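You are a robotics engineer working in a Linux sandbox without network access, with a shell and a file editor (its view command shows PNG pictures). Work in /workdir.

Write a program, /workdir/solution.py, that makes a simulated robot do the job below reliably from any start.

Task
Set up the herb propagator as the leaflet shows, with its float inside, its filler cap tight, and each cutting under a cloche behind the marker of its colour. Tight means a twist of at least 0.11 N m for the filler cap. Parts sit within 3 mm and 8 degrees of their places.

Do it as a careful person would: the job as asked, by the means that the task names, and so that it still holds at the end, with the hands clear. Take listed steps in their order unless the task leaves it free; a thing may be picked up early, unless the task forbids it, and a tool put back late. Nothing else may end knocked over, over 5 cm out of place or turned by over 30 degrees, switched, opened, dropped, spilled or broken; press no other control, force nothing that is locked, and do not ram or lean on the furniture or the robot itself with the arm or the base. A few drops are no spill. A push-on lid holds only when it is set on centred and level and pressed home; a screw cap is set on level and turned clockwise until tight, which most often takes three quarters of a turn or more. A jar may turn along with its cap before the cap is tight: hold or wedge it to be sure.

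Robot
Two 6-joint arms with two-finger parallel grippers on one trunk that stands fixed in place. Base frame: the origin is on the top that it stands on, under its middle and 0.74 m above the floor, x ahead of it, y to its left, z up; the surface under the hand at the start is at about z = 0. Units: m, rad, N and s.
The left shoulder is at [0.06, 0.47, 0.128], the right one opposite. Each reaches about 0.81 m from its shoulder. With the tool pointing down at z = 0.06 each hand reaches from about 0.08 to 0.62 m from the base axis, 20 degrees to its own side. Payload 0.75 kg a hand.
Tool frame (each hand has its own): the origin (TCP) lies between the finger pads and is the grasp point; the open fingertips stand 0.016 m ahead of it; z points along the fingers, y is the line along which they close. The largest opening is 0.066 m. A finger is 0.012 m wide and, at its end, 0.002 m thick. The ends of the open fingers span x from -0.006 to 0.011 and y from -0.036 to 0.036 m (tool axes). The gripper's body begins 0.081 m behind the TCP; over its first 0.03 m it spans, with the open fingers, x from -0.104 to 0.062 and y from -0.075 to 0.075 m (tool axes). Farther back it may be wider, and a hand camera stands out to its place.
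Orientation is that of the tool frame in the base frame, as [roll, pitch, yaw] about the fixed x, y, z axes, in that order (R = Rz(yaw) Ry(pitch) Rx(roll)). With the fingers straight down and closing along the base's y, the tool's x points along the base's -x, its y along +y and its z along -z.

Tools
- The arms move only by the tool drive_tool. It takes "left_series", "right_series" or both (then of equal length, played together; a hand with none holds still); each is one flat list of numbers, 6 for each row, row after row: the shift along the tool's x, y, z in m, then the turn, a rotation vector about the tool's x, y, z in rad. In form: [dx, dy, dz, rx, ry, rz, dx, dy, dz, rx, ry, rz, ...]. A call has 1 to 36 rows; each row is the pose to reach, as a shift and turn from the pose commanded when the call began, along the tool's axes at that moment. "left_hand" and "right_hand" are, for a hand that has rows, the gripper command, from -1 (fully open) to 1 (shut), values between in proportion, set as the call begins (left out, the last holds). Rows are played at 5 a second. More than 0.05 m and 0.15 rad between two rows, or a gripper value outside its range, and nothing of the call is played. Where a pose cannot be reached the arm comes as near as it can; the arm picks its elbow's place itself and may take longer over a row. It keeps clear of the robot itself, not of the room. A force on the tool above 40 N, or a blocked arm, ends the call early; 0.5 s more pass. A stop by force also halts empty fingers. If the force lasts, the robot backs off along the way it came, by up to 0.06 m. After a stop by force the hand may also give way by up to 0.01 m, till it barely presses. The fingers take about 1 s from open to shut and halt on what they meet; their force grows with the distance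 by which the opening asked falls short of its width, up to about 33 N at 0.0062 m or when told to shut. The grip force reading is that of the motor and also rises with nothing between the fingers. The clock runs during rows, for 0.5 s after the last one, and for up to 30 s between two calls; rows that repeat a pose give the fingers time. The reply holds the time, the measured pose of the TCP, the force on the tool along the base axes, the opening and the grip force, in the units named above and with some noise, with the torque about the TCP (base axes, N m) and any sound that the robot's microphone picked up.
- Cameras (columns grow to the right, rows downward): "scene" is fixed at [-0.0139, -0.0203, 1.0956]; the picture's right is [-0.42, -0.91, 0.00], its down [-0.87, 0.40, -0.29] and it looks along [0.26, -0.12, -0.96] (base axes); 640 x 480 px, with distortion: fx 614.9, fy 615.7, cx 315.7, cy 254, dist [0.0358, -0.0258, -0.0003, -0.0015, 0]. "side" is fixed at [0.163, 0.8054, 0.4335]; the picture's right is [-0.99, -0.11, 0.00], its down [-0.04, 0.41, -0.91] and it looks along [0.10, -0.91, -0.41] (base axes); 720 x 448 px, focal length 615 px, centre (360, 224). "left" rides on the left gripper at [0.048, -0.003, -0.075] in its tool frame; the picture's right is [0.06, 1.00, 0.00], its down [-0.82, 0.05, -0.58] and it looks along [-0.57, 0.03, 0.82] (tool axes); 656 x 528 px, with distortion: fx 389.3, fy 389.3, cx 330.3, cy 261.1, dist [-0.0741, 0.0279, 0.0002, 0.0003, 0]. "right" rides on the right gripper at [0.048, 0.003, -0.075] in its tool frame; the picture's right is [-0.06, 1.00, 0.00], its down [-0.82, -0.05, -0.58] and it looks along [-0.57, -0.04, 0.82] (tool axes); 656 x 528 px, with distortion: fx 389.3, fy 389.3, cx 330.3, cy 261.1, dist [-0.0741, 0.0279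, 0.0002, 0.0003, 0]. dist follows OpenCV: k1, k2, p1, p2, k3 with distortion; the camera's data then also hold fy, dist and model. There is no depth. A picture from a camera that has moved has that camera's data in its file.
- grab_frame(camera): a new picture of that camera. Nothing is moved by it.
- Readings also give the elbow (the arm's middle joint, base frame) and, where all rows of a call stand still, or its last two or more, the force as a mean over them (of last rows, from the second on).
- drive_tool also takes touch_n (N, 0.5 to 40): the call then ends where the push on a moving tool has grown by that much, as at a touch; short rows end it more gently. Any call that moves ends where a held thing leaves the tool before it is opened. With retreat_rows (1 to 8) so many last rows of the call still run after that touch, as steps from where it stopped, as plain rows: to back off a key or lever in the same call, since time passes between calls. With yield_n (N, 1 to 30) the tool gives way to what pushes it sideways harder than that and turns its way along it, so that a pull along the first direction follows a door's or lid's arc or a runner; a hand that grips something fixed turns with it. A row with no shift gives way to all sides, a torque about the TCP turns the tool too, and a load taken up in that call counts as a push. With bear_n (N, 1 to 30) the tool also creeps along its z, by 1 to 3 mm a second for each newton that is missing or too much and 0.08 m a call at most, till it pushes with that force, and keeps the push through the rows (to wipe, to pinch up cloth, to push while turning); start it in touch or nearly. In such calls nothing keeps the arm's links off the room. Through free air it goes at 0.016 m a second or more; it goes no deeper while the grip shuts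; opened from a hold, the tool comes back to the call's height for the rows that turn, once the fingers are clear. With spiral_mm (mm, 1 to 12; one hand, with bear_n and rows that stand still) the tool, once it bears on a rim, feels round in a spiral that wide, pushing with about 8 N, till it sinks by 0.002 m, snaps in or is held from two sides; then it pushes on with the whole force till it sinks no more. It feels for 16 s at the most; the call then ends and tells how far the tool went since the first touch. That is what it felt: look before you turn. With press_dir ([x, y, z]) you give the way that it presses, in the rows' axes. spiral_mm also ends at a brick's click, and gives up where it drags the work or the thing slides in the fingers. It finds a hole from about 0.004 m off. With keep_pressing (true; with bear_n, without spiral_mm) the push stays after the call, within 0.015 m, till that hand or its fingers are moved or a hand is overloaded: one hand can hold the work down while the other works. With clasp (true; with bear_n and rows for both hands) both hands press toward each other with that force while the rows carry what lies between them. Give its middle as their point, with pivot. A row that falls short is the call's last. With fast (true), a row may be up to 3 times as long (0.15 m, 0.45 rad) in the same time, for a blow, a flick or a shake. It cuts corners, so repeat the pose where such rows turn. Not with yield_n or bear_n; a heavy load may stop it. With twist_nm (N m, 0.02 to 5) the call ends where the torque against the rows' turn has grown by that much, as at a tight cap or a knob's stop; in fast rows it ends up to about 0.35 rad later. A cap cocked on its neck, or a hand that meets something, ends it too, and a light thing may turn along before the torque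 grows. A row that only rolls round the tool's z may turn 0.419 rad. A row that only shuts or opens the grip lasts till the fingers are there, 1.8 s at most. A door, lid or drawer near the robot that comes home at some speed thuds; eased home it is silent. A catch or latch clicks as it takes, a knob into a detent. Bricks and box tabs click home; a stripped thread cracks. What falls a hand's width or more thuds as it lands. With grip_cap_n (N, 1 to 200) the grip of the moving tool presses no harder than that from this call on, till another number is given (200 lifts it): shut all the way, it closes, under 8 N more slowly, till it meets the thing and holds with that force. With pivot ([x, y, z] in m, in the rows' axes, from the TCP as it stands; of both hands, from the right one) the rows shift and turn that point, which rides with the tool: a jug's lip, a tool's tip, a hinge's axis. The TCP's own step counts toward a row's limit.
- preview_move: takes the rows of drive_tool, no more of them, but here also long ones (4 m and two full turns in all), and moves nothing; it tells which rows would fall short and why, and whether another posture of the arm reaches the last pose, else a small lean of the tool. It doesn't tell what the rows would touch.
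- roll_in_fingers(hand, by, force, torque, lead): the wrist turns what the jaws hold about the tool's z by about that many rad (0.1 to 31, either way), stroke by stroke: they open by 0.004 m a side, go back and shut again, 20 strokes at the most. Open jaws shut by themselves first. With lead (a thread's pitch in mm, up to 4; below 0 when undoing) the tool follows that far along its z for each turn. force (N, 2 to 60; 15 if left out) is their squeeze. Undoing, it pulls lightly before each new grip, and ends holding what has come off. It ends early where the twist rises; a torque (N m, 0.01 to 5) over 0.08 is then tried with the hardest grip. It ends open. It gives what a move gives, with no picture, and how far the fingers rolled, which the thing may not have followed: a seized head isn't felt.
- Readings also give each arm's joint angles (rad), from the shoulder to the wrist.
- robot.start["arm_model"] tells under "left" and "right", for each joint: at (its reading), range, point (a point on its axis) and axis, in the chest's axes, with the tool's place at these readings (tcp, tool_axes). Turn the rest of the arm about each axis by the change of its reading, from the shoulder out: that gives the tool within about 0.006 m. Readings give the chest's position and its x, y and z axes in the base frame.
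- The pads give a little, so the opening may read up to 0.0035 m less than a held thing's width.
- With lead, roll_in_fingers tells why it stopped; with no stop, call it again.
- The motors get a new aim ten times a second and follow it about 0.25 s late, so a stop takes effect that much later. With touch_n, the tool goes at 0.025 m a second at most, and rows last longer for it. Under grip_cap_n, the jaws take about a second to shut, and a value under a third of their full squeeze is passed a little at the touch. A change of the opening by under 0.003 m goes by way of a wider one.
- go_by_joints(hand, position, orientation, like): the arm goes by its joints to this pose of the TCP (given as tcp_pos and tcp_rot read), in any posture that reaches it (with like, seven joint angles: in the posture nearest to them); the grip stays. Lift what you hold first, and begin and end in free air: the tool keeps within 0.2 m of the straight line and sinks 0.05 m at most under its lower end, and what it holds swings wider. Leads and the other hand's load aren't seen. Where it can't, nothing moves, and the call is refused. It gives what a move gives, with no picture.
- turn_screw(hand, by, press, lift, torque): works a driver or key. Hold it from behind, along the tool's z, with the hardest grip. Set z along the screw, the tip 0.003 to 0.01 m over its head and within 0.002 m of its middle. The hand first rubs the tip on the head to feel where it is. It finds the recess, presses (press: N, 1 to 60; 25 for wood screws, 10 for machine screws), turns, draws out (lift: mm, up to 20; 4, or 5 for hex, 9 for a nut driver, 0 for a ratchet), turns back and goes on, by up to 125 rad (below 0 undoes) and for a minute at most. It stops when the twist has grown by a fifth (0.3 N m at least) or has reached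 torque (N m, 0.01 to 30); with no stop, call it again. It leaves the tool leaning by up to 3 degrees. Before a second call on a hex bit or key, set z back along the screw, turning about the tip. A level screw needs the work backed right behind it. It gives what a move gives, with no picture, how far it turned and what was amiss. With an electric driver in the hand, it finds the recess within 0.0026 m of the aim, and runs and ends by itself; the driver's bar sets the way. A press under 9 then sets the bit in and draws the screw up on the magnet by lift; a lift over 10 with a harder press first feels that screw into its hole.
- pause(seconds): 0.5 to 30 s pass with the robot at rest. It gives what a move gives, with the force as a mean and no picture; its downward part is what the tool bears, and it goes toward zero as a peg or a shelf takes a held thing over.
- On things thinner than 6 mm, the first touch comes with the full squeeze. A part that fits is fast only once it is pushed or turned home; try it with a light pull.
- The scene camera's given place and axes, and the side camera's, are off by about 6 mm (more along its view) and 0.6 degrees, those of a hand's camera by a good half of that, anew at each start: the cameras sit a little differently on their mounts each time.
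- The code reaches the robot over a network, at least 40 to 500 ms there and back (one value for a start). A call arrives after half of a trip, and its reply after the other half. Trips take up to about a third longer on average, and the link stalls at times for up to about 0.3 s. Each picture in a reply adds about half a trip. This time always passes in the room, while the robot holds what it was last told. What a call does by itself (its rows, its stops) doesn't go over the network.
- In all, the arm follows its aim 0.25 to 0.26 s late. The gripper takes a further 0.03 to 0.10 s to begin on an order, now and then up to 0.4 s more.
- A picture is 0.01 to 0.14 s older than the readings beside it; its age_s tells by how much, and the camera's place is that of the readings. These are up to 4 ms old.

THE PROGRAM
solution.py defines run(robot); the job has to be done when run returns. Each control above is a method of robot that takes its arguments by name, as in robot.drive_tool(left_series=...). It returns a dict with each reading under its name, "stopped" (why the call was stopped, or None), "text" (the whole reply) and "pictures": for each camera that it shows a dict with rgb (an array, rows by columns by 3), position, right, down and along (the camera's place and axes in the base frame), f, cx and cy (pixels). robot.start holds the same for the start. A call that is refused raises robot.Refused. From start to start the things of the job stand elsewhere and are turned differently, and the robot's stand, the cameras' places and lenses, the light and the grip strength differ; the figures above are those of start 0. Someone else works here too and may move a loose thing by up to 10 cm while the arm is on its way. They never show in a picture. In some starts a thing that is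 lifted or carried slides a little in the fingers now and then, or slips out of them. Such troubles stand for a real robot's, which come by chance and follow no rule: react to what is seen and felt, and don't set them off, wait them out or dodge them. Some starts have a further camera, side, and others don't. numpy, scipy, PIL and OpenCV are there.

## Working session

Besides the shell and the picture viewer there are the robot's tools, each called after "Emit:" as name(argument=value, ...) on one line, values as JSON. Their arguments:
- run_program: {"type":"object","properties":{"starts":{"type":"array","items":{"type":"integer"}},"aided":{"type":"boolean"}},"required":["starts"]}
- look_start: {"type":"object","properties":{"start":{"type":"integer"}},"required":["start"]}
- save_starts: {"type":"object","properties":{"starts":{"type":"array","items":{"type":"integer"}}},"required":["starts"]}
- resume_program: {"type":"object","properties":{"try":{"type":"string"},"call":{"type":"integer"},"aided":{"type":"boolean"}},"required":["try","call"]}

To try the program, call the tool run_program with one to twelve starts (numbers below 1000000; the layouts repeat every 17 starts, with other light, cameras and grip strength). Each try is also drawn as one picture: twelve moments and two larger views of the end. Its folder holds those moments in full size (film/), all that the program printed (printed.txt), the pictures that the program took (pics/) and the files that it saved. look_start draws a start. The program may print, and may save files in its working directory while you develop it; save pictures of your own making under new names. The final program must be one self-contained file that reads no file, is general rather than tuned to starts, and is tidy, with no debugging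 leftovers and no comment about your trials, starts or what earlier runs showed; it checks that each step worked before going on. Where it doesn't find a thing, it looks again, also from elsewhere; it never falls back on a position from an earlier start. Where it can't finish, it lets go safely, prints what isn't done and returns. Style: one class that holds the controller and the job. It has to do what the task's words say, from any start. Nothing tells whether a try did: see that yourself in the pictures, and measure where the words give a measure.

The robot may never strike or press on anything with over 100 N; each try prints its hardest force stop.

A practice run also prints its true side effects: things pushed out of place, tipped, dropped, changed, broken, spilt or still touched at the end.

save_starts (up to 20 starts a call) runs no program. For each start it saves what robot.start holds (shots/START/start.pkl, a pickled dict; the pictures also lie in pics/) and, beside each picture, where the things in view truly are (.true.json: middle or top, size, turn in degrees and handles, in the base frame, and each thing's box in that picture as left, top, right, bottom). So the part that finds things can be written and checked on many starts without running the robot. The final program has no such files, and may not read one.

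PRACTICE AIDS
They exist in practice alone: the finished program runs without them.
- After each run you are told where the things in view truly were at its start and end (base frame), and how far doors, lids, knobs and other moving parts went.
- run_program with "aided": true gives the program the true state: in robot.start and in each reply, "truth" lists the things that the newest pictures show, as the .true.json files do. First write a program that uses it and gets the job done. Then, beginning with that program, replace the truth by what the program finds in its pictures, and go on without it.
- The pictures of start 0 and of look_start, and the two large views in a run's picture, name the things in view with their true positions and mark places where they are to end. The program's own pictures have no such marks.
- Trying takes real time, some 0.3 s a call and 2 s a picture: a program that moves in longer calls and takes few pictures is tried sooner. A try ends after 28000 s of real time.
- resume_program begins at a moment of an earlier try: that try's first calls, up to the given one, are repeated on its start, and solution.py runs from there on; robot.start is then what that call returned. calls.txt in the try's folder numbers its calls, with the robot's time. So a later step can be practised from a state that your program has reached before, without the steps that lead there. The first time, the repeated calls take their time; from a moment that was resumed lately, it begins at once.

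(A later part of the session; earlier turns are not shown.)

```bash
cd /workdir && sed -n 800,1130p dev/prog.py
```

```text
    return camera[:3, 3] + ray * (height - camera[2, 3]) / min(ray[2], -0.05)


def looseness(thing, pose, shifts, turns):
    """The covariance of a thing's pose that may shift along the room's axes and turn about its middle."""
    lever = adjoint(invert(pose) @ shift(*carry(pose, thing.shape.middle)))
    if thing.round:
        lever[5] = 0
    spreads = np.r_[np.broadcast_to(shifts, 3), np.broadcast_to(turns, 3)]
    return lever @ np.diag(spreads ** 2) @ lever.T + 1e-10 * np.eye(6)


def recognise(view, camera, thing, rests, others, spots=None, floor=0.0):
    """Searches the picture for a thing in any of some ways to lie on a floor; gives the best find or None."""
    hiding = {"blind", "paper", *thing.paints}
    if thing.kind in ("pot", "cap", "cloche"):
        hiding = hiding - {"white"} if floor else hiding | {"green", "white"}
    if thing.colour == "yellow" and not floor:
        hiding |= {"white", "glass"}
    if thing.kind == "float":
        hiding = {"paper", "red", "yellow"}
    camera, free = shift(z=-floor) @ camera, uncovered(view, others, hiding)
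    guesses = []
    for spot, rest in itertools.product(spots or likely_spots(view, camera, thing, free), rests):
        height = carry(rest.pose, thing.shape.middle)[2]
        if camera[2, 3] < height + 0.02:
            continue
        poses = [turn("z", yaw * DEG) @ rest.pose for yaw in rest.yaws]
        place = invert(camera) @ shift(*on_level(camera, spot, height)[:2])
        matches = match_silhouettes(view, thing, [place @ pose for pose in poses], free, 0.6 * thing.shape.radius)
        guesses += [Record(score=score - rest.rarity, pose=shift(*on_level(camera, best, height)[:2]) @ pose, rest=rest)
                    for (score, best), pose in sorted(zip(matches, poses), key=lambda match: -match[0][0])[:3]]
    finds, crisp = [], 0.6 if floor else min(thing.crisp, view.crisp)
    for guess in sorted(guesses, key=lambda guess: -guess.score)[:max(5, 2 * len(rests))]:
        if guess.score > 0.45:
            doubt = looseness(thing, guess.pose, [0.05 * thing.shape.radius] * 2 + [6 * MM],
                              np.hypot([guess.rest.wobble] * 2 + [0.1], 0.02))
            fit = fit_outline(view, thing.shape, invert(camera) @ guess.pose, doubt, others)
            if fit and fit.share > crisp and fit.edges.exposed > 0.3 and fit.surprise < 60:
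                guess.score += 0.5 * fit.share - 0.005 * fit.surprise
                guess.pose, guess.fit = shift(z=floor) @ guess.pose, fit
                finds.append(guess)
    return max(finds, key=lambda find: find.score, default=None)


# ---------------------------------------------------------------- reach and clearance

ORDER = ("float", "deck", "cap", "pot", "cutting", "cloche", "marker")
FINGER_PLAY = 0.010
LOOK_BACK = 0.060
HOVER = 0.020
WELL_VOTES = 40
FIRM_TOUCH = 9
PATIENCE = 32
ROWS = 36
SPARE = 0.1
SQUEEZE = {"deck": 40}
SEARCH_SPOTS = [(0.3, -0.3), (0.15, -0.15), (0.48, -0.25), (0.45, -0.48), (0.24, -0.5), (0.36, -0.05),
                (0.18, 0.1), (0.25, 0.32), (0.42, 0.25), (0.4, 0.48)]
SIGHT_LINE = np.array([-np.sin(17 * DEG), 0, np.cos(17 * DEG)])


@functools.cache
def fingers(tenths_of_mm):
    return shape_of([solid for sign in (1, -1) for solid in finger_solids(tenths_of_mm * MM / 20, sign)])


def distance_to(solids, points):
    """The least distance from convex solids to the points, as far as it is under 5 cm."""
    least = 0.05
    for solid in solids:
        near = points[((points > solid.hull.min(0) - least) & (points < solid.hull.max(0) + least)).all(1)]
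        least = (near @ solid.planes[:, :3].T + solid.planes[:, 3]).max(1).min(initial=least)
    return least


def kinship(tool, other):
    """How alike two grasps are, from 0 to 1."""
    return (ramp(norm(tool[:3, 3] - other[:3, 3]), 0.03, 0.01) * ramp(abs(tool[:3, 1] @ other[:3, 1]), 0.7, 1)
            * ramp(tool[:3, 2] @ other[:3, 2], 0.7, 1))


def hold_pose(grip_, lean):
    """The pose of a tool that pinches along the x axis, seen from the part's foot under the grip."""
    height = np.clip(grip_.floor + grip_.bite * np.cos(lean) + 8 * abs(np.sin(lean)), grip_.at[2], grip_.top)
    return (shift(z=height * MM) @ turn("z", -np.pi / 2) @ turn("y", np.pi + lean)
            @ shift(-grip_.across * MM, 0, (grip_.bite - FINGERTIP) * MM))


def edge_on(thing, eye):
    """How nearly a point in a marker's frame sees it edge-on, from where it is hard to measure."""
    return ramp(abs(unit(eye - thing.shape.middle)[1]), 0.4, 0.1) if thing.kind == "marker" else 0


def blindness(thing, pose, hold):
    """The cost of a hold in which the hand's camera sees little of a marker or of what is under it."""
    if thing.kind != "marker":
        return 0
    return edge_on(thing, carry(hold, HAND_CAMERA)) + 10 * ramp((pose[2] @ hold)[:3] @ HAND_CAMERA_AXIS, -0.35, -0.1)


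def holds_of(thing, pose):
    """The ways to pinch a thing at a pose from above; the hold that it is in already is judged with some grace."""
    spins = np.arange(0, 360, 15) * DEG + np.arctan2(pose[2, 1], pose[2, 0])
    ways = []
    for number, grip_ in enumerate(thing.grips):
        bearings = spins if thing.round else np.array([grip_.closing, grip_.closing + 180]) * DEG
        ways += [(number, lean, shift(*np.multiply(grip_.at[:2], MM)), hold_pose(grip_, lean * DEG), bearings)
                 for lean in grip_.leans]
    if thing.hold:
        tool = invert(thing.pose)
        bearings = spins - np.arctan2(tool[1, 1], tool[0, 1]) if thing.round else [0]
        ways.append((thing.hold.key[0], "held", np.eye(4), tool, bearings))
    for number, lean, foot, tool, bearings in ways:
        grace, steepest = lean == "held", 0.75 if thing.round or not thing.grips[number].final else 0.3
        for index, bearing in enumerate(bearings):
            turned = foot @ turn("z", bearing) @ tool
            _, slope, rise, _ = pose[2] @ turned
            if abs(slope) < steepest and rise < (-0.4 if grace else -0.49):
                yield Record(key=(number, lean, 0 if thing.round else index), grip=thing.grips[number],
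                             cost=thing.grips[number].cost + blindness(thing, pose, turned),
                             bearing=bearing, pose=turned, grace=grace)


class Gardener:
    """The controller and the job. A step that fails raises RuntimeError and is tried anew."""

    def __init__(self, robot):
        self.robot = robot
        self.nodes, self.covariance = [], np.zeros((0, 0))
        self.arms = [self.add_arm("left", 1), self.add_arm("right", -1)]
        self.scene = self.add_camera("scene", None, [0.006, 0.006, 0.012, 0.01, 0.01, 0.01])
        self.things = [self.add_node(thing, np.eye(4), None, np.zeros(6)) for thing in make_kit()]
        self.tray = self.add_node(make_tray(), np.eye(4), None, np.zeros(6))
        for thing in [*self.things, self.tray]:
            thing.found = thing.confirmed = thing.carried = thing.judged = thing.installed = False
            thing.placings, thing.hold = 0, None
        self.trough, self.deck, self.cap = (self.all_of(kind)[0] for kind in ("trough", "deck", "cap"))
        self.fixtures = [(shape, np.eye(4)) for shape in FIXTURES]
        self.boards = np.zeros((0, 3))
        self.vantages, self.failed_stances, self.cap_turned = [], [], 0.0
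        self.prepared = self.cap_tight = self.checked = False

    def all_of(self, kind):
        return [thing for thing in self.things if thing.kind == kind]

    # ------------------------------------------------------------ the filter

    def add_node(self, node, pose, holder, spreads):
        """Enters something whose pose, relative to its holder, the filter is to keep."""
        node.pose, node.holder, node.slopes = pose, holder, np.eye(6)
        node.slot = slice(6 * len(self.nodes), 6 * len(self.nodes) + 6)
        self.nodes.append(node)
        self.covariance = block_diag(self.covariance, np.diag(np.square(spreads)))
        return node

    def add_camera(self, name, arm, spreads):
        picture = self.robot.start["pictures"][name]
        mount = invert(self.where(arm)) @ pose_of(picture)
        return self.add_node(Record(name=name, tints=[tint_of(picture)]), mount, arm, spreads)

    def add_arm(self, name, side):
        base = self.add_node(Record(), np.eye(4), None, [0.002] * 3 + [0.004] * 3)
        arm = Record(name=name, side=side, offsets=np.zeros(6), load=None, gauged=False, engaged=False)
        self.add_node(arm, None, base, JOINT_DOUBT)
        self.read_arm(arm, self.robot.start)
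        arm.camera = self.add_camera(name, arm, [0.0035] * 3 + [0.006] * 3)
        arm.home = inverse(side, shift(0.3, 0.55 * side, 0.25) @ turn("y", np.pi))
        return arm

    def read_arm(self, arm, reply):
        tool = shift(*reply[f"{arm.name}_tcp_pos"])
        tool[:3, :3] = Rotation.from_euler("xyz", reply[f"{arm.name}_tcp_rot"]).as_matrix()
        arm.opening, arm.force = reply[f"{arm.name}_width"], np.array(reply[f"{arm.name}_force"])
        self.set_joints(arm, inverse(arm.side, tool))

    @staticmethod
    def set_joints(arm, joints):
        arm.joints, true = joints, joints + arm.offsets
        arm.pose = forward(arm.side, true)
        arm.slopes = np.transpose([between(arm.pose, forward(arm.side, true + 1e-5 * e)) for e in np.eye(6)]) / 1e-5

    def locate(self, node):
        """A node's pose in the room, and how it changes with the filter's state."""
        if node is None:
            return np.eye(4), np.zeros((6, len(self.covariance)))
        pose, slopes = self.locate(node.holder)
        slopes = adjoint(invert(node.pose)) @ slopes
        slopes[:, node.slot] += node.slopes
        return pose @ node.pose, slopes

    def where(self, node):
        return np.eye(4) if node is None else self.where(node.holder) @ node.pose

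    def middle(self, thing):
        return carry(self.where(thing), thing.shape.middle)

    def relative(self, origin, node):
        (first, first_slopes), (second, second_slopes) = self.locate(origin), self.locate(node)
        pose = invert(first) @ second
        return pose, second_slopes - adjoint(invert(pose)) @ first_slopes

    def learn(self, slopes, information, evidence, noise):
        """The Kalman update for a measurement in information form that has further noise on top."""
        discount = np.linalg.inv(np.eye(6) + information @ (noise + slopes @ self.covariance @ slopes.T))
        gain = self.covariance @ slopes.T @ discount
        change = gain @ evidence
        self.covariance -= gain @ information @ slopes @ self.covariance
        self.covariance = (self.covariance + self.covariance.T) / 2
        for node in self.nodes:
            if hasattr(node, "offsets"):
                node.offsets = node.offsets + change[node.slot]
                self.set_joints(node, node.joints)
            else:
                node.pose = node.pose @ from_twist(change[node.slot])

    def loosen(self, thing, shifts, turns):
        self.covariance[thing.slot, thing.slot] += looseness(thing, self.where(thing), shifts, turns)

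    def hand_over(self, thing, holder):
        """From now on the thing moves with this holder."""
        passage = np.eye(len(self.covariance))
        thing.pose, passage[thing.slot] = self.relative(holder, thing)
        thing.holder = holder
        self.covariance = passage @ self.covariance @ passage.T

    def assume(self, thing, holder, pose, shifts, turns):
        thing.holder, thing.pose = holder, pose
        self.covariance[thing.slot] = self.covariance[:, thing.slot] = 0
        self.loosen(thing, shifts, turns)

    # ------------------------------------------------------------ seeing

    def bodies(self, origin=None, without=()):
        """The shapes of all that is known to be in the room, with their poses as seen from a node.

        Leaving out the tray leaves out the fixtures, of which it is one.
        """
        def kept(node):
            return not any(node is other for other in without)

        found = [(thing.shape, self.where(thing)) for thing in filter(kept, self.things) if thing.found]
        found += self.fixtures if kept(self.tray) else []
        for arm in filter(kept, self.arms):
            elbow, wrist, tool = arm.holder.pose @ arm_frames(arm.side, arm.joints + arm.offsets)
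            found += [(LINK, elbow), (LINK, wrist), (HAND, tool), (fingers(round(arm.opening * 1e4)), tool)]
        inward = invert(self.where(origin))
        return [(shape, inward @ pose) for shape, pose in found]

    def take_picture(self, camera, subject):
        picture = self.robot.grab_frame(camera=camera.name)["pictures"][camera.name]
        camera.tints.append(tint_of(picture))
        view = view_of(picture, np.median(camera.tints, axis=0))
        view.camera, view.subject, view.crisp, view.seen = camera, subject, 1 if camera.holder else 0.45, []
        view.glimpse = 0.4 if camera.holder and not camera.holder.gauged else 0.12
        view.shows = lambda thing: any(thing is other for other in view.seen)
        return view

    def look(self, camera, subject=None):
        """Takes a picture, measures the things in it and searches it for the missing ones."""
        view = self.take_picture(camera, subject)
        if camera.holder:
            self.covariance[camera.holder.slot, camera.holder.slot] += np.diag(JOINT_DRIFT ** 2)
            self.gauge_fingers(view, camera.holder)
        for thing in self.things:
            near = subject and norm((self.middle(thing) - self.middle(subject))[:2]) < 0.02
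            wanted = near or not thing.installed or not thing.holder
            if thing.found and wanted and (thing.confirmed or thing.bulky):
                self.track(view, thing)
        for thing in self.things:
            if thing.found and not thing.confirmed and not thing.bulky and camera.holder:
                self.confirm(view, thing)
        for thing in self.things:
            if not thing.found:
                self.adopt(view, thing, self.search(view, thing))
        return view

    def gauge_fingers(self, view, arm):
        """Learns from the open fingers where the camera sits on the hand, while that is still unknown."""
        expected, slopes = self.relative(arm.camera, arm)
        spread = slopes @ self.covariance @ slopes.T
        if spread[1, 1] > MM ** 2:
            fit = fit_outline(view, fingers(round(arm.opening * 1e4)), expected, spread, [])
            if fit and fit.share > 0.8:
                self.learn(slopes, fit.information, fit.evidence, fit_noise(view, fit, 0.3 * MM))

    def measure(self, view, thing, extra=0.0, guess=None):
        """Fits a thing's outline where the filter, with this much extra covariance, allows it to be."""
        expected, slopes = self.relative(view.camera, thing)
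        spread = slopes @ self.covariance @ slopes.T + extra + 1e-10 * np.eye(6)
        middle = carry(expected, thing.shape.middle)
        if angle_between(middle, Z) > np.arctan(0.5 * norm(view.size) / view.f) + thing.shape.radius / norm(middle):
            return None
        shape = thing.potted if thing.kind == "cutting" and thing.holder and self.misfit(thing) < 1 else thing.shape
        fit = fit_outline(view, shape, expected, spread, self.bodies(view.camera, [thing]), guess)
        if fit is None or fit.edges.exposed < view.glimpse:
            return None
        fit.slopes, fit.good = slopes, fit.share > min(thing.crisp, view.crisp) and fit.surprise < 25
        fit.plain = fit.edges.exposed > (0.3 if thing is view.subject and not thing.bulky else 0.55) and middle[2] < 0.5
        return fit

    def track(self, view, thing, guess=None):
        """Updates a known thing from the picture; doubts it if it should show plainly and doesn't."""
        if not thing.installed and not thing.bulky:
            self.loosen(thing, 0.3 * MM, 0.003)
        first = fit = self.measure(view, thing, guess=guess)
        if fit and thing is self.trough and thing.well_votes < WELL_VOTES:
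            first = fit = self.find_well(view, fit)
        if fit and (fit.edges.exposed > 0.3 or thing.hold):
            fit = self.hunt(view, thing, fit)
        if fit and fit.good:
            self.learn(fit.slopes, fit.information, fit.evidence, fit_noise(view, fit, thing.flaw))
            view.seen.append(thing)
            thing.confirmed |= fit.plain and thing.bulky or fit.share > 0.7 and thing.holder is not None
        elif first and first.plain and thing.holder is None:
            thing.confirmed, thing.found = False, thing.confirmed or not thing.bulky

    def mishaps(self, thing, fit, closely):
        """What could explain a poor fit: the thing has slid or swung in the fingers, or been nudged or tipped.

        Gives poses, each with the shifts and turns by which it may be off and with how unlikely it is.
        """
        if thing.hold and fit.share < (0.85 if thing.kind == "marker" else 0.65):
            for drop in np.array([1.5, 4, 6.5]) * MM:
                yield thing.pose @ shift(*-drop * self.where(thing)[2, :3]), ([0.5 * MM, 0.5 * MM, 1.5 * MM], 0.01), 0
        if thing.hold and fit.share < max(0.6, thing.crisp):
            for swing in np.r_[-8:0, 1:9] * (3 if thing.bulky else 12) * DEG:
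                yield PADS @ turn("y", swing) @ invert(PADS) @ thing.pose, (4 * MM, 0.1), 0.2
        if thing is self.tray and fit.share < 0.95:
            for rise in np.array([-3, -1.5, 1.5, 3]) * MM:
                yield shift(z=rise) @ thing.pose, ([MM, MM, 0], 0), 0
```

```bash
cd /workdir && ls runs/051_start1017/pics | grep png | tail -n 45 | tr '\n' ' '; sed -n 1130,1480p dev/prog.py
```

```text
777_left.png 783_left.png 785_left.png 792_right.png 795_right.png 807_right.png 810_right.png 813_right.png 821_right.png 830_right.png 834_left.png 840_left.png 852_left.png 855_left.png 861_left.png 867_left.png 873_left.png 875_left.png 881_right.png 885_right.png 897_right.png 904_right.png 906_right.png 909_right.png 911_scene.png 913_right.png 917_right.png 921_right.png 926_right.png 930_right.png 934_right.png 940_right.png 944_right.png 949_right.png 953_right.png 957_right.png 962_right.png 967_right.png 971_right.png 976_right.png 980_right.png 984_right.png 989_right.png 994_right.png 998_right.png                 yield shift(z=rise) @ thing.pose, ([MM, MM, 0], 0), 0
        fussy = thing.kind == "marker" and (fit.edges.exposed > 0.85 or not thing.holder)
        if fit.good and fit.share >= closely * (0.9 if fussy else 0.65):
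            return
        nudge = 4 * MM, np.array([1, 1, not thing.round]) * min(0.15, 0.006 / thing.shape.radius)
        if thing.bulky and (thing.installed or thing is self.trough):
            nudge = [8 * MM, 8 * MM, 0], 0.1 * Z
        if thing.kind == "marker" and thing.holder is self.deck:
            nudge = 2 * MM, np.array([0.04, 0, 0])
        most = closely * (2 + thing.round)
        for steps in itertools.product(*[range(-most, most + 1) if free else [0] for free in nudge[1]]):
            if np.abs(steps).sum() <= most:
                tipped = from_twist(np.r_[thing.shape.middle, 2 * nudge[1] * steps]) @ shift(*-thing.shape.middle)
                yield thing.pose @ tipped, nudge, 0.06 * (bool(thing.hold) + any(steps) + np.abs(steps).sum())

    def hunt(self, view, thing, fit):
        """Takes on a mishap if the thing fits the picture clearly better that way; gives the best fit."""
        given, enough = thing.pose, min(0.3, 0.8 * fit.edges.exposed)
        trials = [(fit.share + 0.1 if fit.good else 0, fit, given, (0, 0))]
        for thing.pose, nudge, doubt in list(self.mishaps(thing, fit, thing is view.subject)):
            rival = self.measure(view, thing, looseness(thing, self.where(thing), *nudge))
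            if rival and rival.good and (doubt < 0.1 or rival.share > 0.7 and rival.edges.exposed > enough):
                doubt += 0.3 * max(fit.edges.exposed - rival.edges.exposed, 0) + 0.005 * rival.surprise
                trials.append((rival.share - doubt, rival, thing.pose, nudge))
        _, best, thing.pose, nudge = max(trials, key=first_of)
        self.loosen(thing, *nudge)
        return best

    def find_well(self, view, fit):
        """Turns the trough's model half round if the pictures show the well at its other end."""
        trough, turned = self.trough, fit.pose @ turn("z", np.pi)
        rival = snap_outline(view, trough.shape, turned, turned, 1e6 * np.eye(6), self.bodies(view.camera, [trough]), 3)
        for sign, one in ((1, fit), (-1, rival or fit)):
            trough.well_votes += sign * np.sum(one.matched[one.edges.points[:, 2] < 0.03] - 0.35)
        if trough.well_votes >= 0:
            return fit
        trough.well_votes *= -1
        self.assume(trough, None, trough.pose @ turn("z", np.pi), [0.02, 0.02, 0.0003], [0.001, 0.001, 0.1])
        return self.measure(view, trough, guess=turned)

    def search(self, view, thing, spots=None):
        """Searches the picture for a thing on the table or, if it has been carried, on the propagator."""
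        eye, others = self.where(view.camera), self.bodies(view.camera, [thing])
        rests = [rest for rest in thing.rests if self.prepared or rest.rarity < RARE]
        finds = [recognise(view, eye, thing, rests, others, spots)]
        if thing.carried:
            floor = DECK_TOP - (thing.rests[0].pose[2, 3] if thing.bulky else 4 * MM)
            find = recognise(view, eye, thing, rests, others, spots, floor)
            if find and (np.abs(between(self.where(self.trough), find.pose)[:2]) < self.trough.box.hull[-1, :2]).all():
                finds.append(find)
        return max(filter(None, finds), key=lambda find: find.score, default=None)

    def confirm(self, view, thing):
        """Searches afresh where a doubtful thing is thought to be; it is confirmed if nothing fits better."""
        if thing.holder:
            self.track(view, thing)
        expected, others = self.relative(view.camera, thing)[0], self.bodies(view.camera, [thing])
        middle = carry(expected, thing.shape.middle)
        exposed = visible_edges(view, thing.shape, expected, others).exposed
        if thing.confirmed or not 0.05 < middle[2] < 0.5 or exposed < (0.35 if thing is view.subject else 0.55):
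            return
        fit, find = self.measure(view, thing), self.search(view, thing, [spots_of(middle)])
        borne_out = fit and fit.share > max(0.85, find.fit.share + 0.08 if find else 0)
        if find:
            cosines = np.diag(find.fit.pose[:3, :3].T @ expected[:3, :3])
            apart = norm(np.cross(middle, unit(carry(find.fit.pose, thing.shape.middle))))
            borne_out = borne_out or apart < 0.02 and cosines[2] > 0.95 and (thing.round or abs(cosines[0]) > 0.95)
        if borne_out:
            self.track(view, thing)
            thing.confirmed = view.shows(thing)
        if not thing.confirmed and exposed > 0.55:
            self.adopt(view, thing, find)

    def adopt(self, view, thing, find):
        thing.found, thing.confirmed, thing.well_votes = find is not None, False, 0
        if find:
            wobble = find.rest.wobble
            self.assume(thing, None, find.pose, [0.03, 0.03, min(0.005, 0.3 * wobble)], [wobble, wobble, 0.2])
            self.track(view, thing, find.fit.pose)

    # ------------------------------------------------------------ moving

    def call(self, control, **arguments):
        reply = getattr(self.robot, control)(**arguments)
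        for arm in self.arms:
            self.read_arm(arm, reply)
        return reply

    @staticmethod
    def joints_for(arm, tool):
        return inverse(arm.side, invert(arm.holder.pose) @ tool) - arm.offsets

    def command_anew(self, arm, joints):
        """Sends the arm to an absolute pose, from which later rows can be counted."""
        tool = forward(arm.side, joints)
        self.call("go_by_joints", hand=arm.name, position=tool[:3, 3].tolist(),
                  orientation=Rotation.from_matrix(tool[:3, :3]).as_euler("xyz").tolist(),
                  like=np.insert(joints, 2, 0).tolist())
        arm.command = joints

    def relax(self):
        """Commands both arms to where they are, which ends any strain and makes their commands known."""
        for arm in self.arms:
            with contextlib.suppress(self.robot.Refused):
                self.command_anew(arm, arm.joints - joint_loads(arm.joints)[0])

    def play(self, arm, commands, opening=None, **options):
        """Plays a path through joint commands; if it is cut short, tells why."""
        rows = []
        for first, last in zip([arm.command, *commands], commands):
            tools = [forward(arm.side, joints) for joints in np.linspace(first, last, 9)]
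            pace = max(max(norm(step[:3]) / 0.04, norm(step[3:]) / 0.13) for step in map(between, tools, tools[1:]))
            rows += list(np.linspace(first, last, int(8 * pace) + 2)[1:])
        if opening is not None:
            options[f"{arm.name}_hand"] = float(np.clip(1 - 2 * opening / FULL_OPENING, -1, 1))
        for start in range(0, len(rows), ROWS):
            origin, batch = forward(arm.side, arm.command), rows[start:start + ROWS]
            series = np.ravel([between(origin, forward(arm.side, row)) for row in batch]).tolist()
            reply = self.call("drive_tool", **{f"{arm.name}_series": series}, **options)
            arm.command = batch[-1]
            if reply["stopped"] or "out of reach" in reply["text"]:
                arm.command = arm.joints
                self.relax()
                return reply["stopped"] or "out of reach"
        return None

    def drive(self, arm, commands, opening=None, **options):
        if reason := self.play(arm, commands, opening, **options):
            raise RuntimeError(f"the {arm.name} arm's move was cut short ({reason.split(';')[0]})")
        if self.has_dropped(arm):
            raise RuntimeError(f"the {arm.load.name} slipped out of the fingers")

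    @staticmethod
    def has_dropped(arm):
        return arm.load is not None and arm.opening < 0.6 * arm.grasp

    def ensure_reach(self, arm, *tools):
        origin = forward(arm.side, arm.command)
        rows = [between(origin, forward(arm.side, self.joints_for(arm, tool))) for tool in tools]
        if "fall short" in self.robot.preview_move(**{f"{arm.name}_series": np.ravel(rows).tolist()})["text"]:
            raise RuntimeError(f"the {arm.name} arm would fall short")

    def set_fingers(self, arm, opening, **options):
        self.drive(arm, [arm.command], opening, **options)

    def step(self, arm, tool):
        """A short straight move that leads each joint by its sag and its friction."""
        wanted = self.joints_for(arm, tool)
        if joint_room(wanted) < -0.03:
            raise RuntimeError(f"the {arm.name} arm is at the end of its reach")
        sag, friction = joint_loads(wanted)
        change, strain = wanted - arm.joints, arm.command + joint_loads(arm.joints)[0] - arm.joints
        lead = np.sign(change) * np.clip(np.sign(change) * strain, 0.8 * friction, 1.5 * friction + 0.003)
        command = np.where(np.abs(change) > 0.0005, wanted + lead - sag, arm.command)
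        start = self.where(arm)
        way = between(start, tool)
        between_ends = np.linspace(0, 1, int(norm(way[:3]) / 0.015) + 2)[1:]
        self.drive(arm, [self.joints_for(arm, start @ from_twist(way * part_)) + command - wanted
                         for part_ in between_ends])

    def settle(self, arm, tool, tolerance=0.6 * MM):
        """Corrects the hand's pose. Its height, in which the joints stick most, matters least."""
        point = arm.load.pose[:3, 3] if arm.load else FINGERTIP * MM * Z
        for _ in range(5):
            miss = (carry(self.where(arm), point) - carry(tool, point)) * (1, 1, 0.25)
            skew = norm(between(self.where(arm), tool)[3:])
            if np.hypot(norm(miss), 0.05 * skew) < tolerance or arm.force[2] > FIRM_TOUCH:
                return
            self.step(arm, tool)

    def obstacles(self, arm, without=()):
        return np.vstack([carry(pose, shape.skin) for shape, pose in self.bodies(None, [arm, arm.load, *without])])

    @staticmethod
    def clearance(arm, joints, opening, obstacles, load=None):
        """How near the hand, the forearm and a load come to the table or the obstacles."""
        _, wrist, tool = arm.holder.pose @ arm_frames(arm.side, joints + arm.offsets)
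        near = obstacles[(np.abs(obstacles - wrist[:3, 3]) < (0.4 if load else 0.3)).all(1)]
        points = carry(invert(tool), near)
        close = points[(np.abs(points - (-0.02, 0, -0.1)) < (0.12, 0.11, 0.16)).all(1)]
        folded = np.c_[close[:, 0], np.abs(close[:, 1]) - opening / 2, close[:, 2]]
        gaps = [distance_to(FINGER, folded), distance_to(HAND_BODY, close) - 3 * MM,
                distance_to(LINK.solids, carry(invert(wrist), near)) - 8 * MM,
                carry(tool, HAND_CORNERS)[:, 2].min() - 11 * MM, body_room(forward(arm.side, joints)) / 2 + 0.01]
        if load:
            gaps.append(distance_to([load.box], carry(invert(load.pose), points)))
        return min(gaps)

    def travel(self, arm, end, opening=None):
        """Swings the arm to a posture, over all that is in the way."""
        start, obstacles = arm.joints, self.obstacles(arm)
        widest = max(arm.opening, opening or 0)
        ends = [(forward(arm.side, joints)[:3, 3], self.clearance(arm, joints, widest, obstacles, arm.load))
                for joints in (start, end)]

        def margin(joints):
            at = forward(arm.side, joints)[:3, 3]
            needed = min(0.025, *[gap - 2 * MM + 0.25 * norm(at - point) for point, gap in ends])
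            return self.clearance(arm, joints, widest, obstacles, arm.load) - needed

        routes = []
        for rise in (0, 0.1, 0.2, 0.35, 0.55):
            lift = rise * np.array([0, -1, 0, 0, 0, 0])
            route = [start, start + lift, end + lift, end] if rise else [start, end]
            worst = min(margin(joints) for first, last in zip(route, route[1:])
                        for joints in np.linspace(first, last, int(np.abs(last - first) @ JOINT_LEVERS / 0.025) + 2))
            routes.append((worst, route))
            if worst >= 0:
                break
        worst, route = max(routes, key=first_of)
        if worst < -0.015:
            raise RuntimeError(f"the {arm.name} arm finds no clear way")
        sag, friction = joint_loads(end)
        heading = np.where(end != route[-2], end - route[-2], end - start)
        command = end - sag + np.clip(3 * heading, -0.8 * friction, 0.8 * friction)
        self.drive(arm, [joints - joint_loads(joints)[0] for joints in route[1:-1]] + [command] * 2, opening)

    def park(self, *arms):
        for arm in arms:
            if np.abs(arm.joints - arm.home)[:3].max() > 0.1:
                self.travel(arm, arm.home)

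    def other(self, arm):
        return self.arms[arm is self.arms[0]]

    def vantage(self, arm, point, distance, thing, slant):
        """A pose of the tool whose camera sees a point from a side that hasn't been tried lately, or None."""
        choices = []
        for yaw, lean in itertools.product(np.arange(0, 360, 20) * DEG, np.arange(-60, 46, 15) * DEG):
            tool = turn("z", yaw) @ turn("y", np.pi + lean)
            sight = tool[:3, :3] @ SIGHT_LINE
            eye = point - distance * sight
            tool[:3, 3] = eye - tool[:3, :3] @ arm.camera.pose[:3, 3]
            joints = self.joints_for(arm, tool)
            if joint_room(joints) > 0.1:
                stale = sum(np.exp(-(norm(tool[:3, 3] - old[:3, 3]) / distance) ** 2 * 4
                                   - norm(between(tool, old)[3:]) ** 2) for old in self.vantages[-4:])
                effort = 0.25 * np.abs(joints - arm.joints).max() + 0.3 * abs(lean)
                choices.append((2 * stale + effort + 1.5 * abs(angle_between(sight, -Z) - slant), tool, joints))
        obstacles, best = self.obstacles(arm), (np.inf, None)
        for cost, tool, joints in sorted(choices, key=first_of):
            if cost < best[0] and self.clearance(arm, joints, FULL_OPENING, obstacles, arm.load) > 0.025:
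                cost += 3 * self.obscurity(thing, tool @ arm.camera.pose, arm) if thing else 0
                best = min(best, (cost, tool), key=first_of)
        return best[1]

    def inspect(self, point, distance, chosen, thing=None, slant=20 * DEG):
        """Looks at a point with the chosen arm's camera or, where that can't get there, with the other one."""
        for arm, stretch in itertools.product((chosen, self.other(chosen)), (1, 1.4)):
            self.park(self.other(arm))
            tool = self.vantage(arm, point, stretch * distance, thing, slant)
            if tool is not None:
                self.vantages.append(tool)
                self.travel(arm, self.joints_for(arm, tool), None if arm.load else FULL_OPENING)
                return self.look(arm.camera, thing)
        return Record(shows=lambda _: False)

    def obscurity(self, thing, camera, arm):
        """How much of a thing is hidden from a camera at a pose, or is seen edge-on."""
        seen = invert(camera) @ self.where(thing)
        points = carry(seen, thing.shape.skin[::len(thing.shape.skin) // 60])
        depth = cast([(shape, invert(camera) @ pose) for shape, pose in self.bodies(None, [thing, arm])],
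                     spots_of(points))[0]
        return np.mean(depth < points[:, 2] - 2 * MM) + edge_on(thing, invert(seen)[:3, 3]) / 2

    # ------------------------------------------------------------ planning

    def seats(self, thing):
        """What a part is to sit on, and its poses there, each with a cost."""
        if thing.kind == "float":
            return self.trough, [(shift(*np.r_[WELL, 5.5] * MM), 0)]
        if thing.kind == "deck":
            return self.trough, [(shift(z=DECK_TOP), 0)]
        if thing.kind == "cap":
            return self.deck, [(shift(*np.multiply(NECK, MM), height), 0) for height in (CAP_LOOSE, CAP_TIGHT)]
        if thing.kind == "marker":
            seat = shift(STATIONS[thing.colour] * MM, MARKER_ROW * MM)
            return self.deck, [(seat, 0), (seat @ turn("z", np.pi), 8)]
        taken = [other.pose[0, 3] for other in self.all_of(thing.kind) if other.installed and other is not thing]
        free = [x * MM for colour, x in STATIONS.items()
                if thing.colour in (None, colour) and all(abs(x * MM - other) > 0.03 for other in taken)]
        depth = {"pot": 36.3, "cutting": 14, "cloche": 0}[thing.kind]
        return self.deck, [(shift(x, POT_ROW * MM, -depth * MM), 0) for x in free]

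    def stances(self, thing, pose, rise):
        """The cheapest stance for each arm and kind of hold in which a thing at a pose is held and lifted."""
        built = [other for other in self.things if other.installed and other is not thing]
        loose = self.obstacles(self.arms[0], [thing, *built, *self.arms])
        firm = np.vstack([carry(pose, thing.shape.skin)] + [carry(self.where(one), one.shape.skin) for one in built])
        local, obstacles = carry(invert(pose), firm), []
        for grip_ in thing.grips:
            away = norm(local - np.array(grip_.at) * MM, axis=1)
            touchable = (away < grip_.width / 2 + 0.012) | ((away < 0.06) & (local[:, 2] < grip_.floor * MM))
            obstacles.append(np.vstack([loose, firm[~touchable]]))
        floor, options = carry(pose, thing.shape.skin)[:, 2].min(), []
        for hold, arm in itertools.product(holds_of(thing, pose), self.arms):
            tool = pose @ hold.pose
            postures = [self.joints_for(arm, tool)]
            least, slope = 0.02 if hold.grace else 0.06, abs(tool[2, 1])
            lowest = carry(tool, FINGER[0].hull)[:, 2].min() - slope * (hold.grip.width + FINGER_PLAY) / 2
            if joint_room(postures[0]) < least or lowest < floor - 3 * MM * hold.grace:
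                continue
            postures += [self.joints_for(arm, tool @ shift(z=-LOOK_BACK)), self.joints_for(arm, shift(z=rise) @ tool)]
            room = min(map(joint_room, postures))
            if room >= least:
                failures = sum(kinship(tool, old) for old in self.failed_stances)
                cost = (hold.cost / 2 + 0.8 * angle_between(tool[:3, 2], -Z) ** 2 + ramp(room, 0.35, 0.06)
                        + slope ** 2 + 0.03 * abs(postures[0][5]) + 1.5 * failures)
                options.append(Record(cost=cost, arm=arm, hold=hold, pose=pose, postures=postures))
        best = {}
        for option in sorted(options, key=cost_of):
            key = option.arm.name, *option.hold.key
            if key in best and best[key].cost <= option.cost:
                continue
            gap = min(self.clearance(option.arm, joints, option.hold.grip.width + FINGER_PLAY, obstacles[key[1]])
                      for joints in option.postures[:2])
            option.cost += 2.5 * ramp(gap, 0.02, MM) ** 2
            if gap > (-3 * MM if option.hold.grace else MM):
                best[key] = min(option, best.get(key, option), key=cost_of)
        return best

    @staticmethod
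    def carries(thing, picks, places, support, extra, final=True):
        """The ways to take a thing in one of some stances and to put it down in one of the others."""
        for key in picks.keys() & places.keys():
            pick, place = picks[key], places[key]
            if place.hold.grip.final or not final:
                yield Record(cost=pick.cost + place.cost + extra, thing=thing, arm=pick.arm, hold=pick.hold,
                             goal=place.pose @ turn("z", place.hold.bearing - pick.hold.bearing),
                             support=support, final=final)

    def picks(self, thing):
        if thing.hold:
            key = thing.holder.name, thing.hold.key[0], "held", 0
            return {key: Record(cost=0.0, arm=thing.holder, hold=Record(bearing=0.0))}
        return self.stances(thing, self.where(thing), self.lift_of(thing))

    def stopovers(self, thing):
        """Supports and poses where a part can wait for a new grip, the handiest first.

        These are open places on the bare table and, for a marker, first the others' empty sockets
        and the tray's empty slots.
        """
        if thing.kind == "marker":
            fellows = [other for other in self.all_of("marker") if other is not thing]
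            yield self.deck, [self.where(self.deck) @ seat for other in fellows if not other.installed
                              for seat, _ in self.seats(other)[1]]
            yield self.tray, [slot @ turn("z", yaw) for slot in self.where(self.tray) @ SLOTS for yaw in (0, np.pi)
                              if all(norm((slot - self.where(other))[:3, 3]) > 0.03 for other in fellows)]
        others = self.obstacles(self.arms[0], [thing, *self.arms])
        spots = np.array(list(itertools.product(np.arange(0.08, 0.58, 0.02), np.arange(-0.56, 0.57, 0.02))))
```

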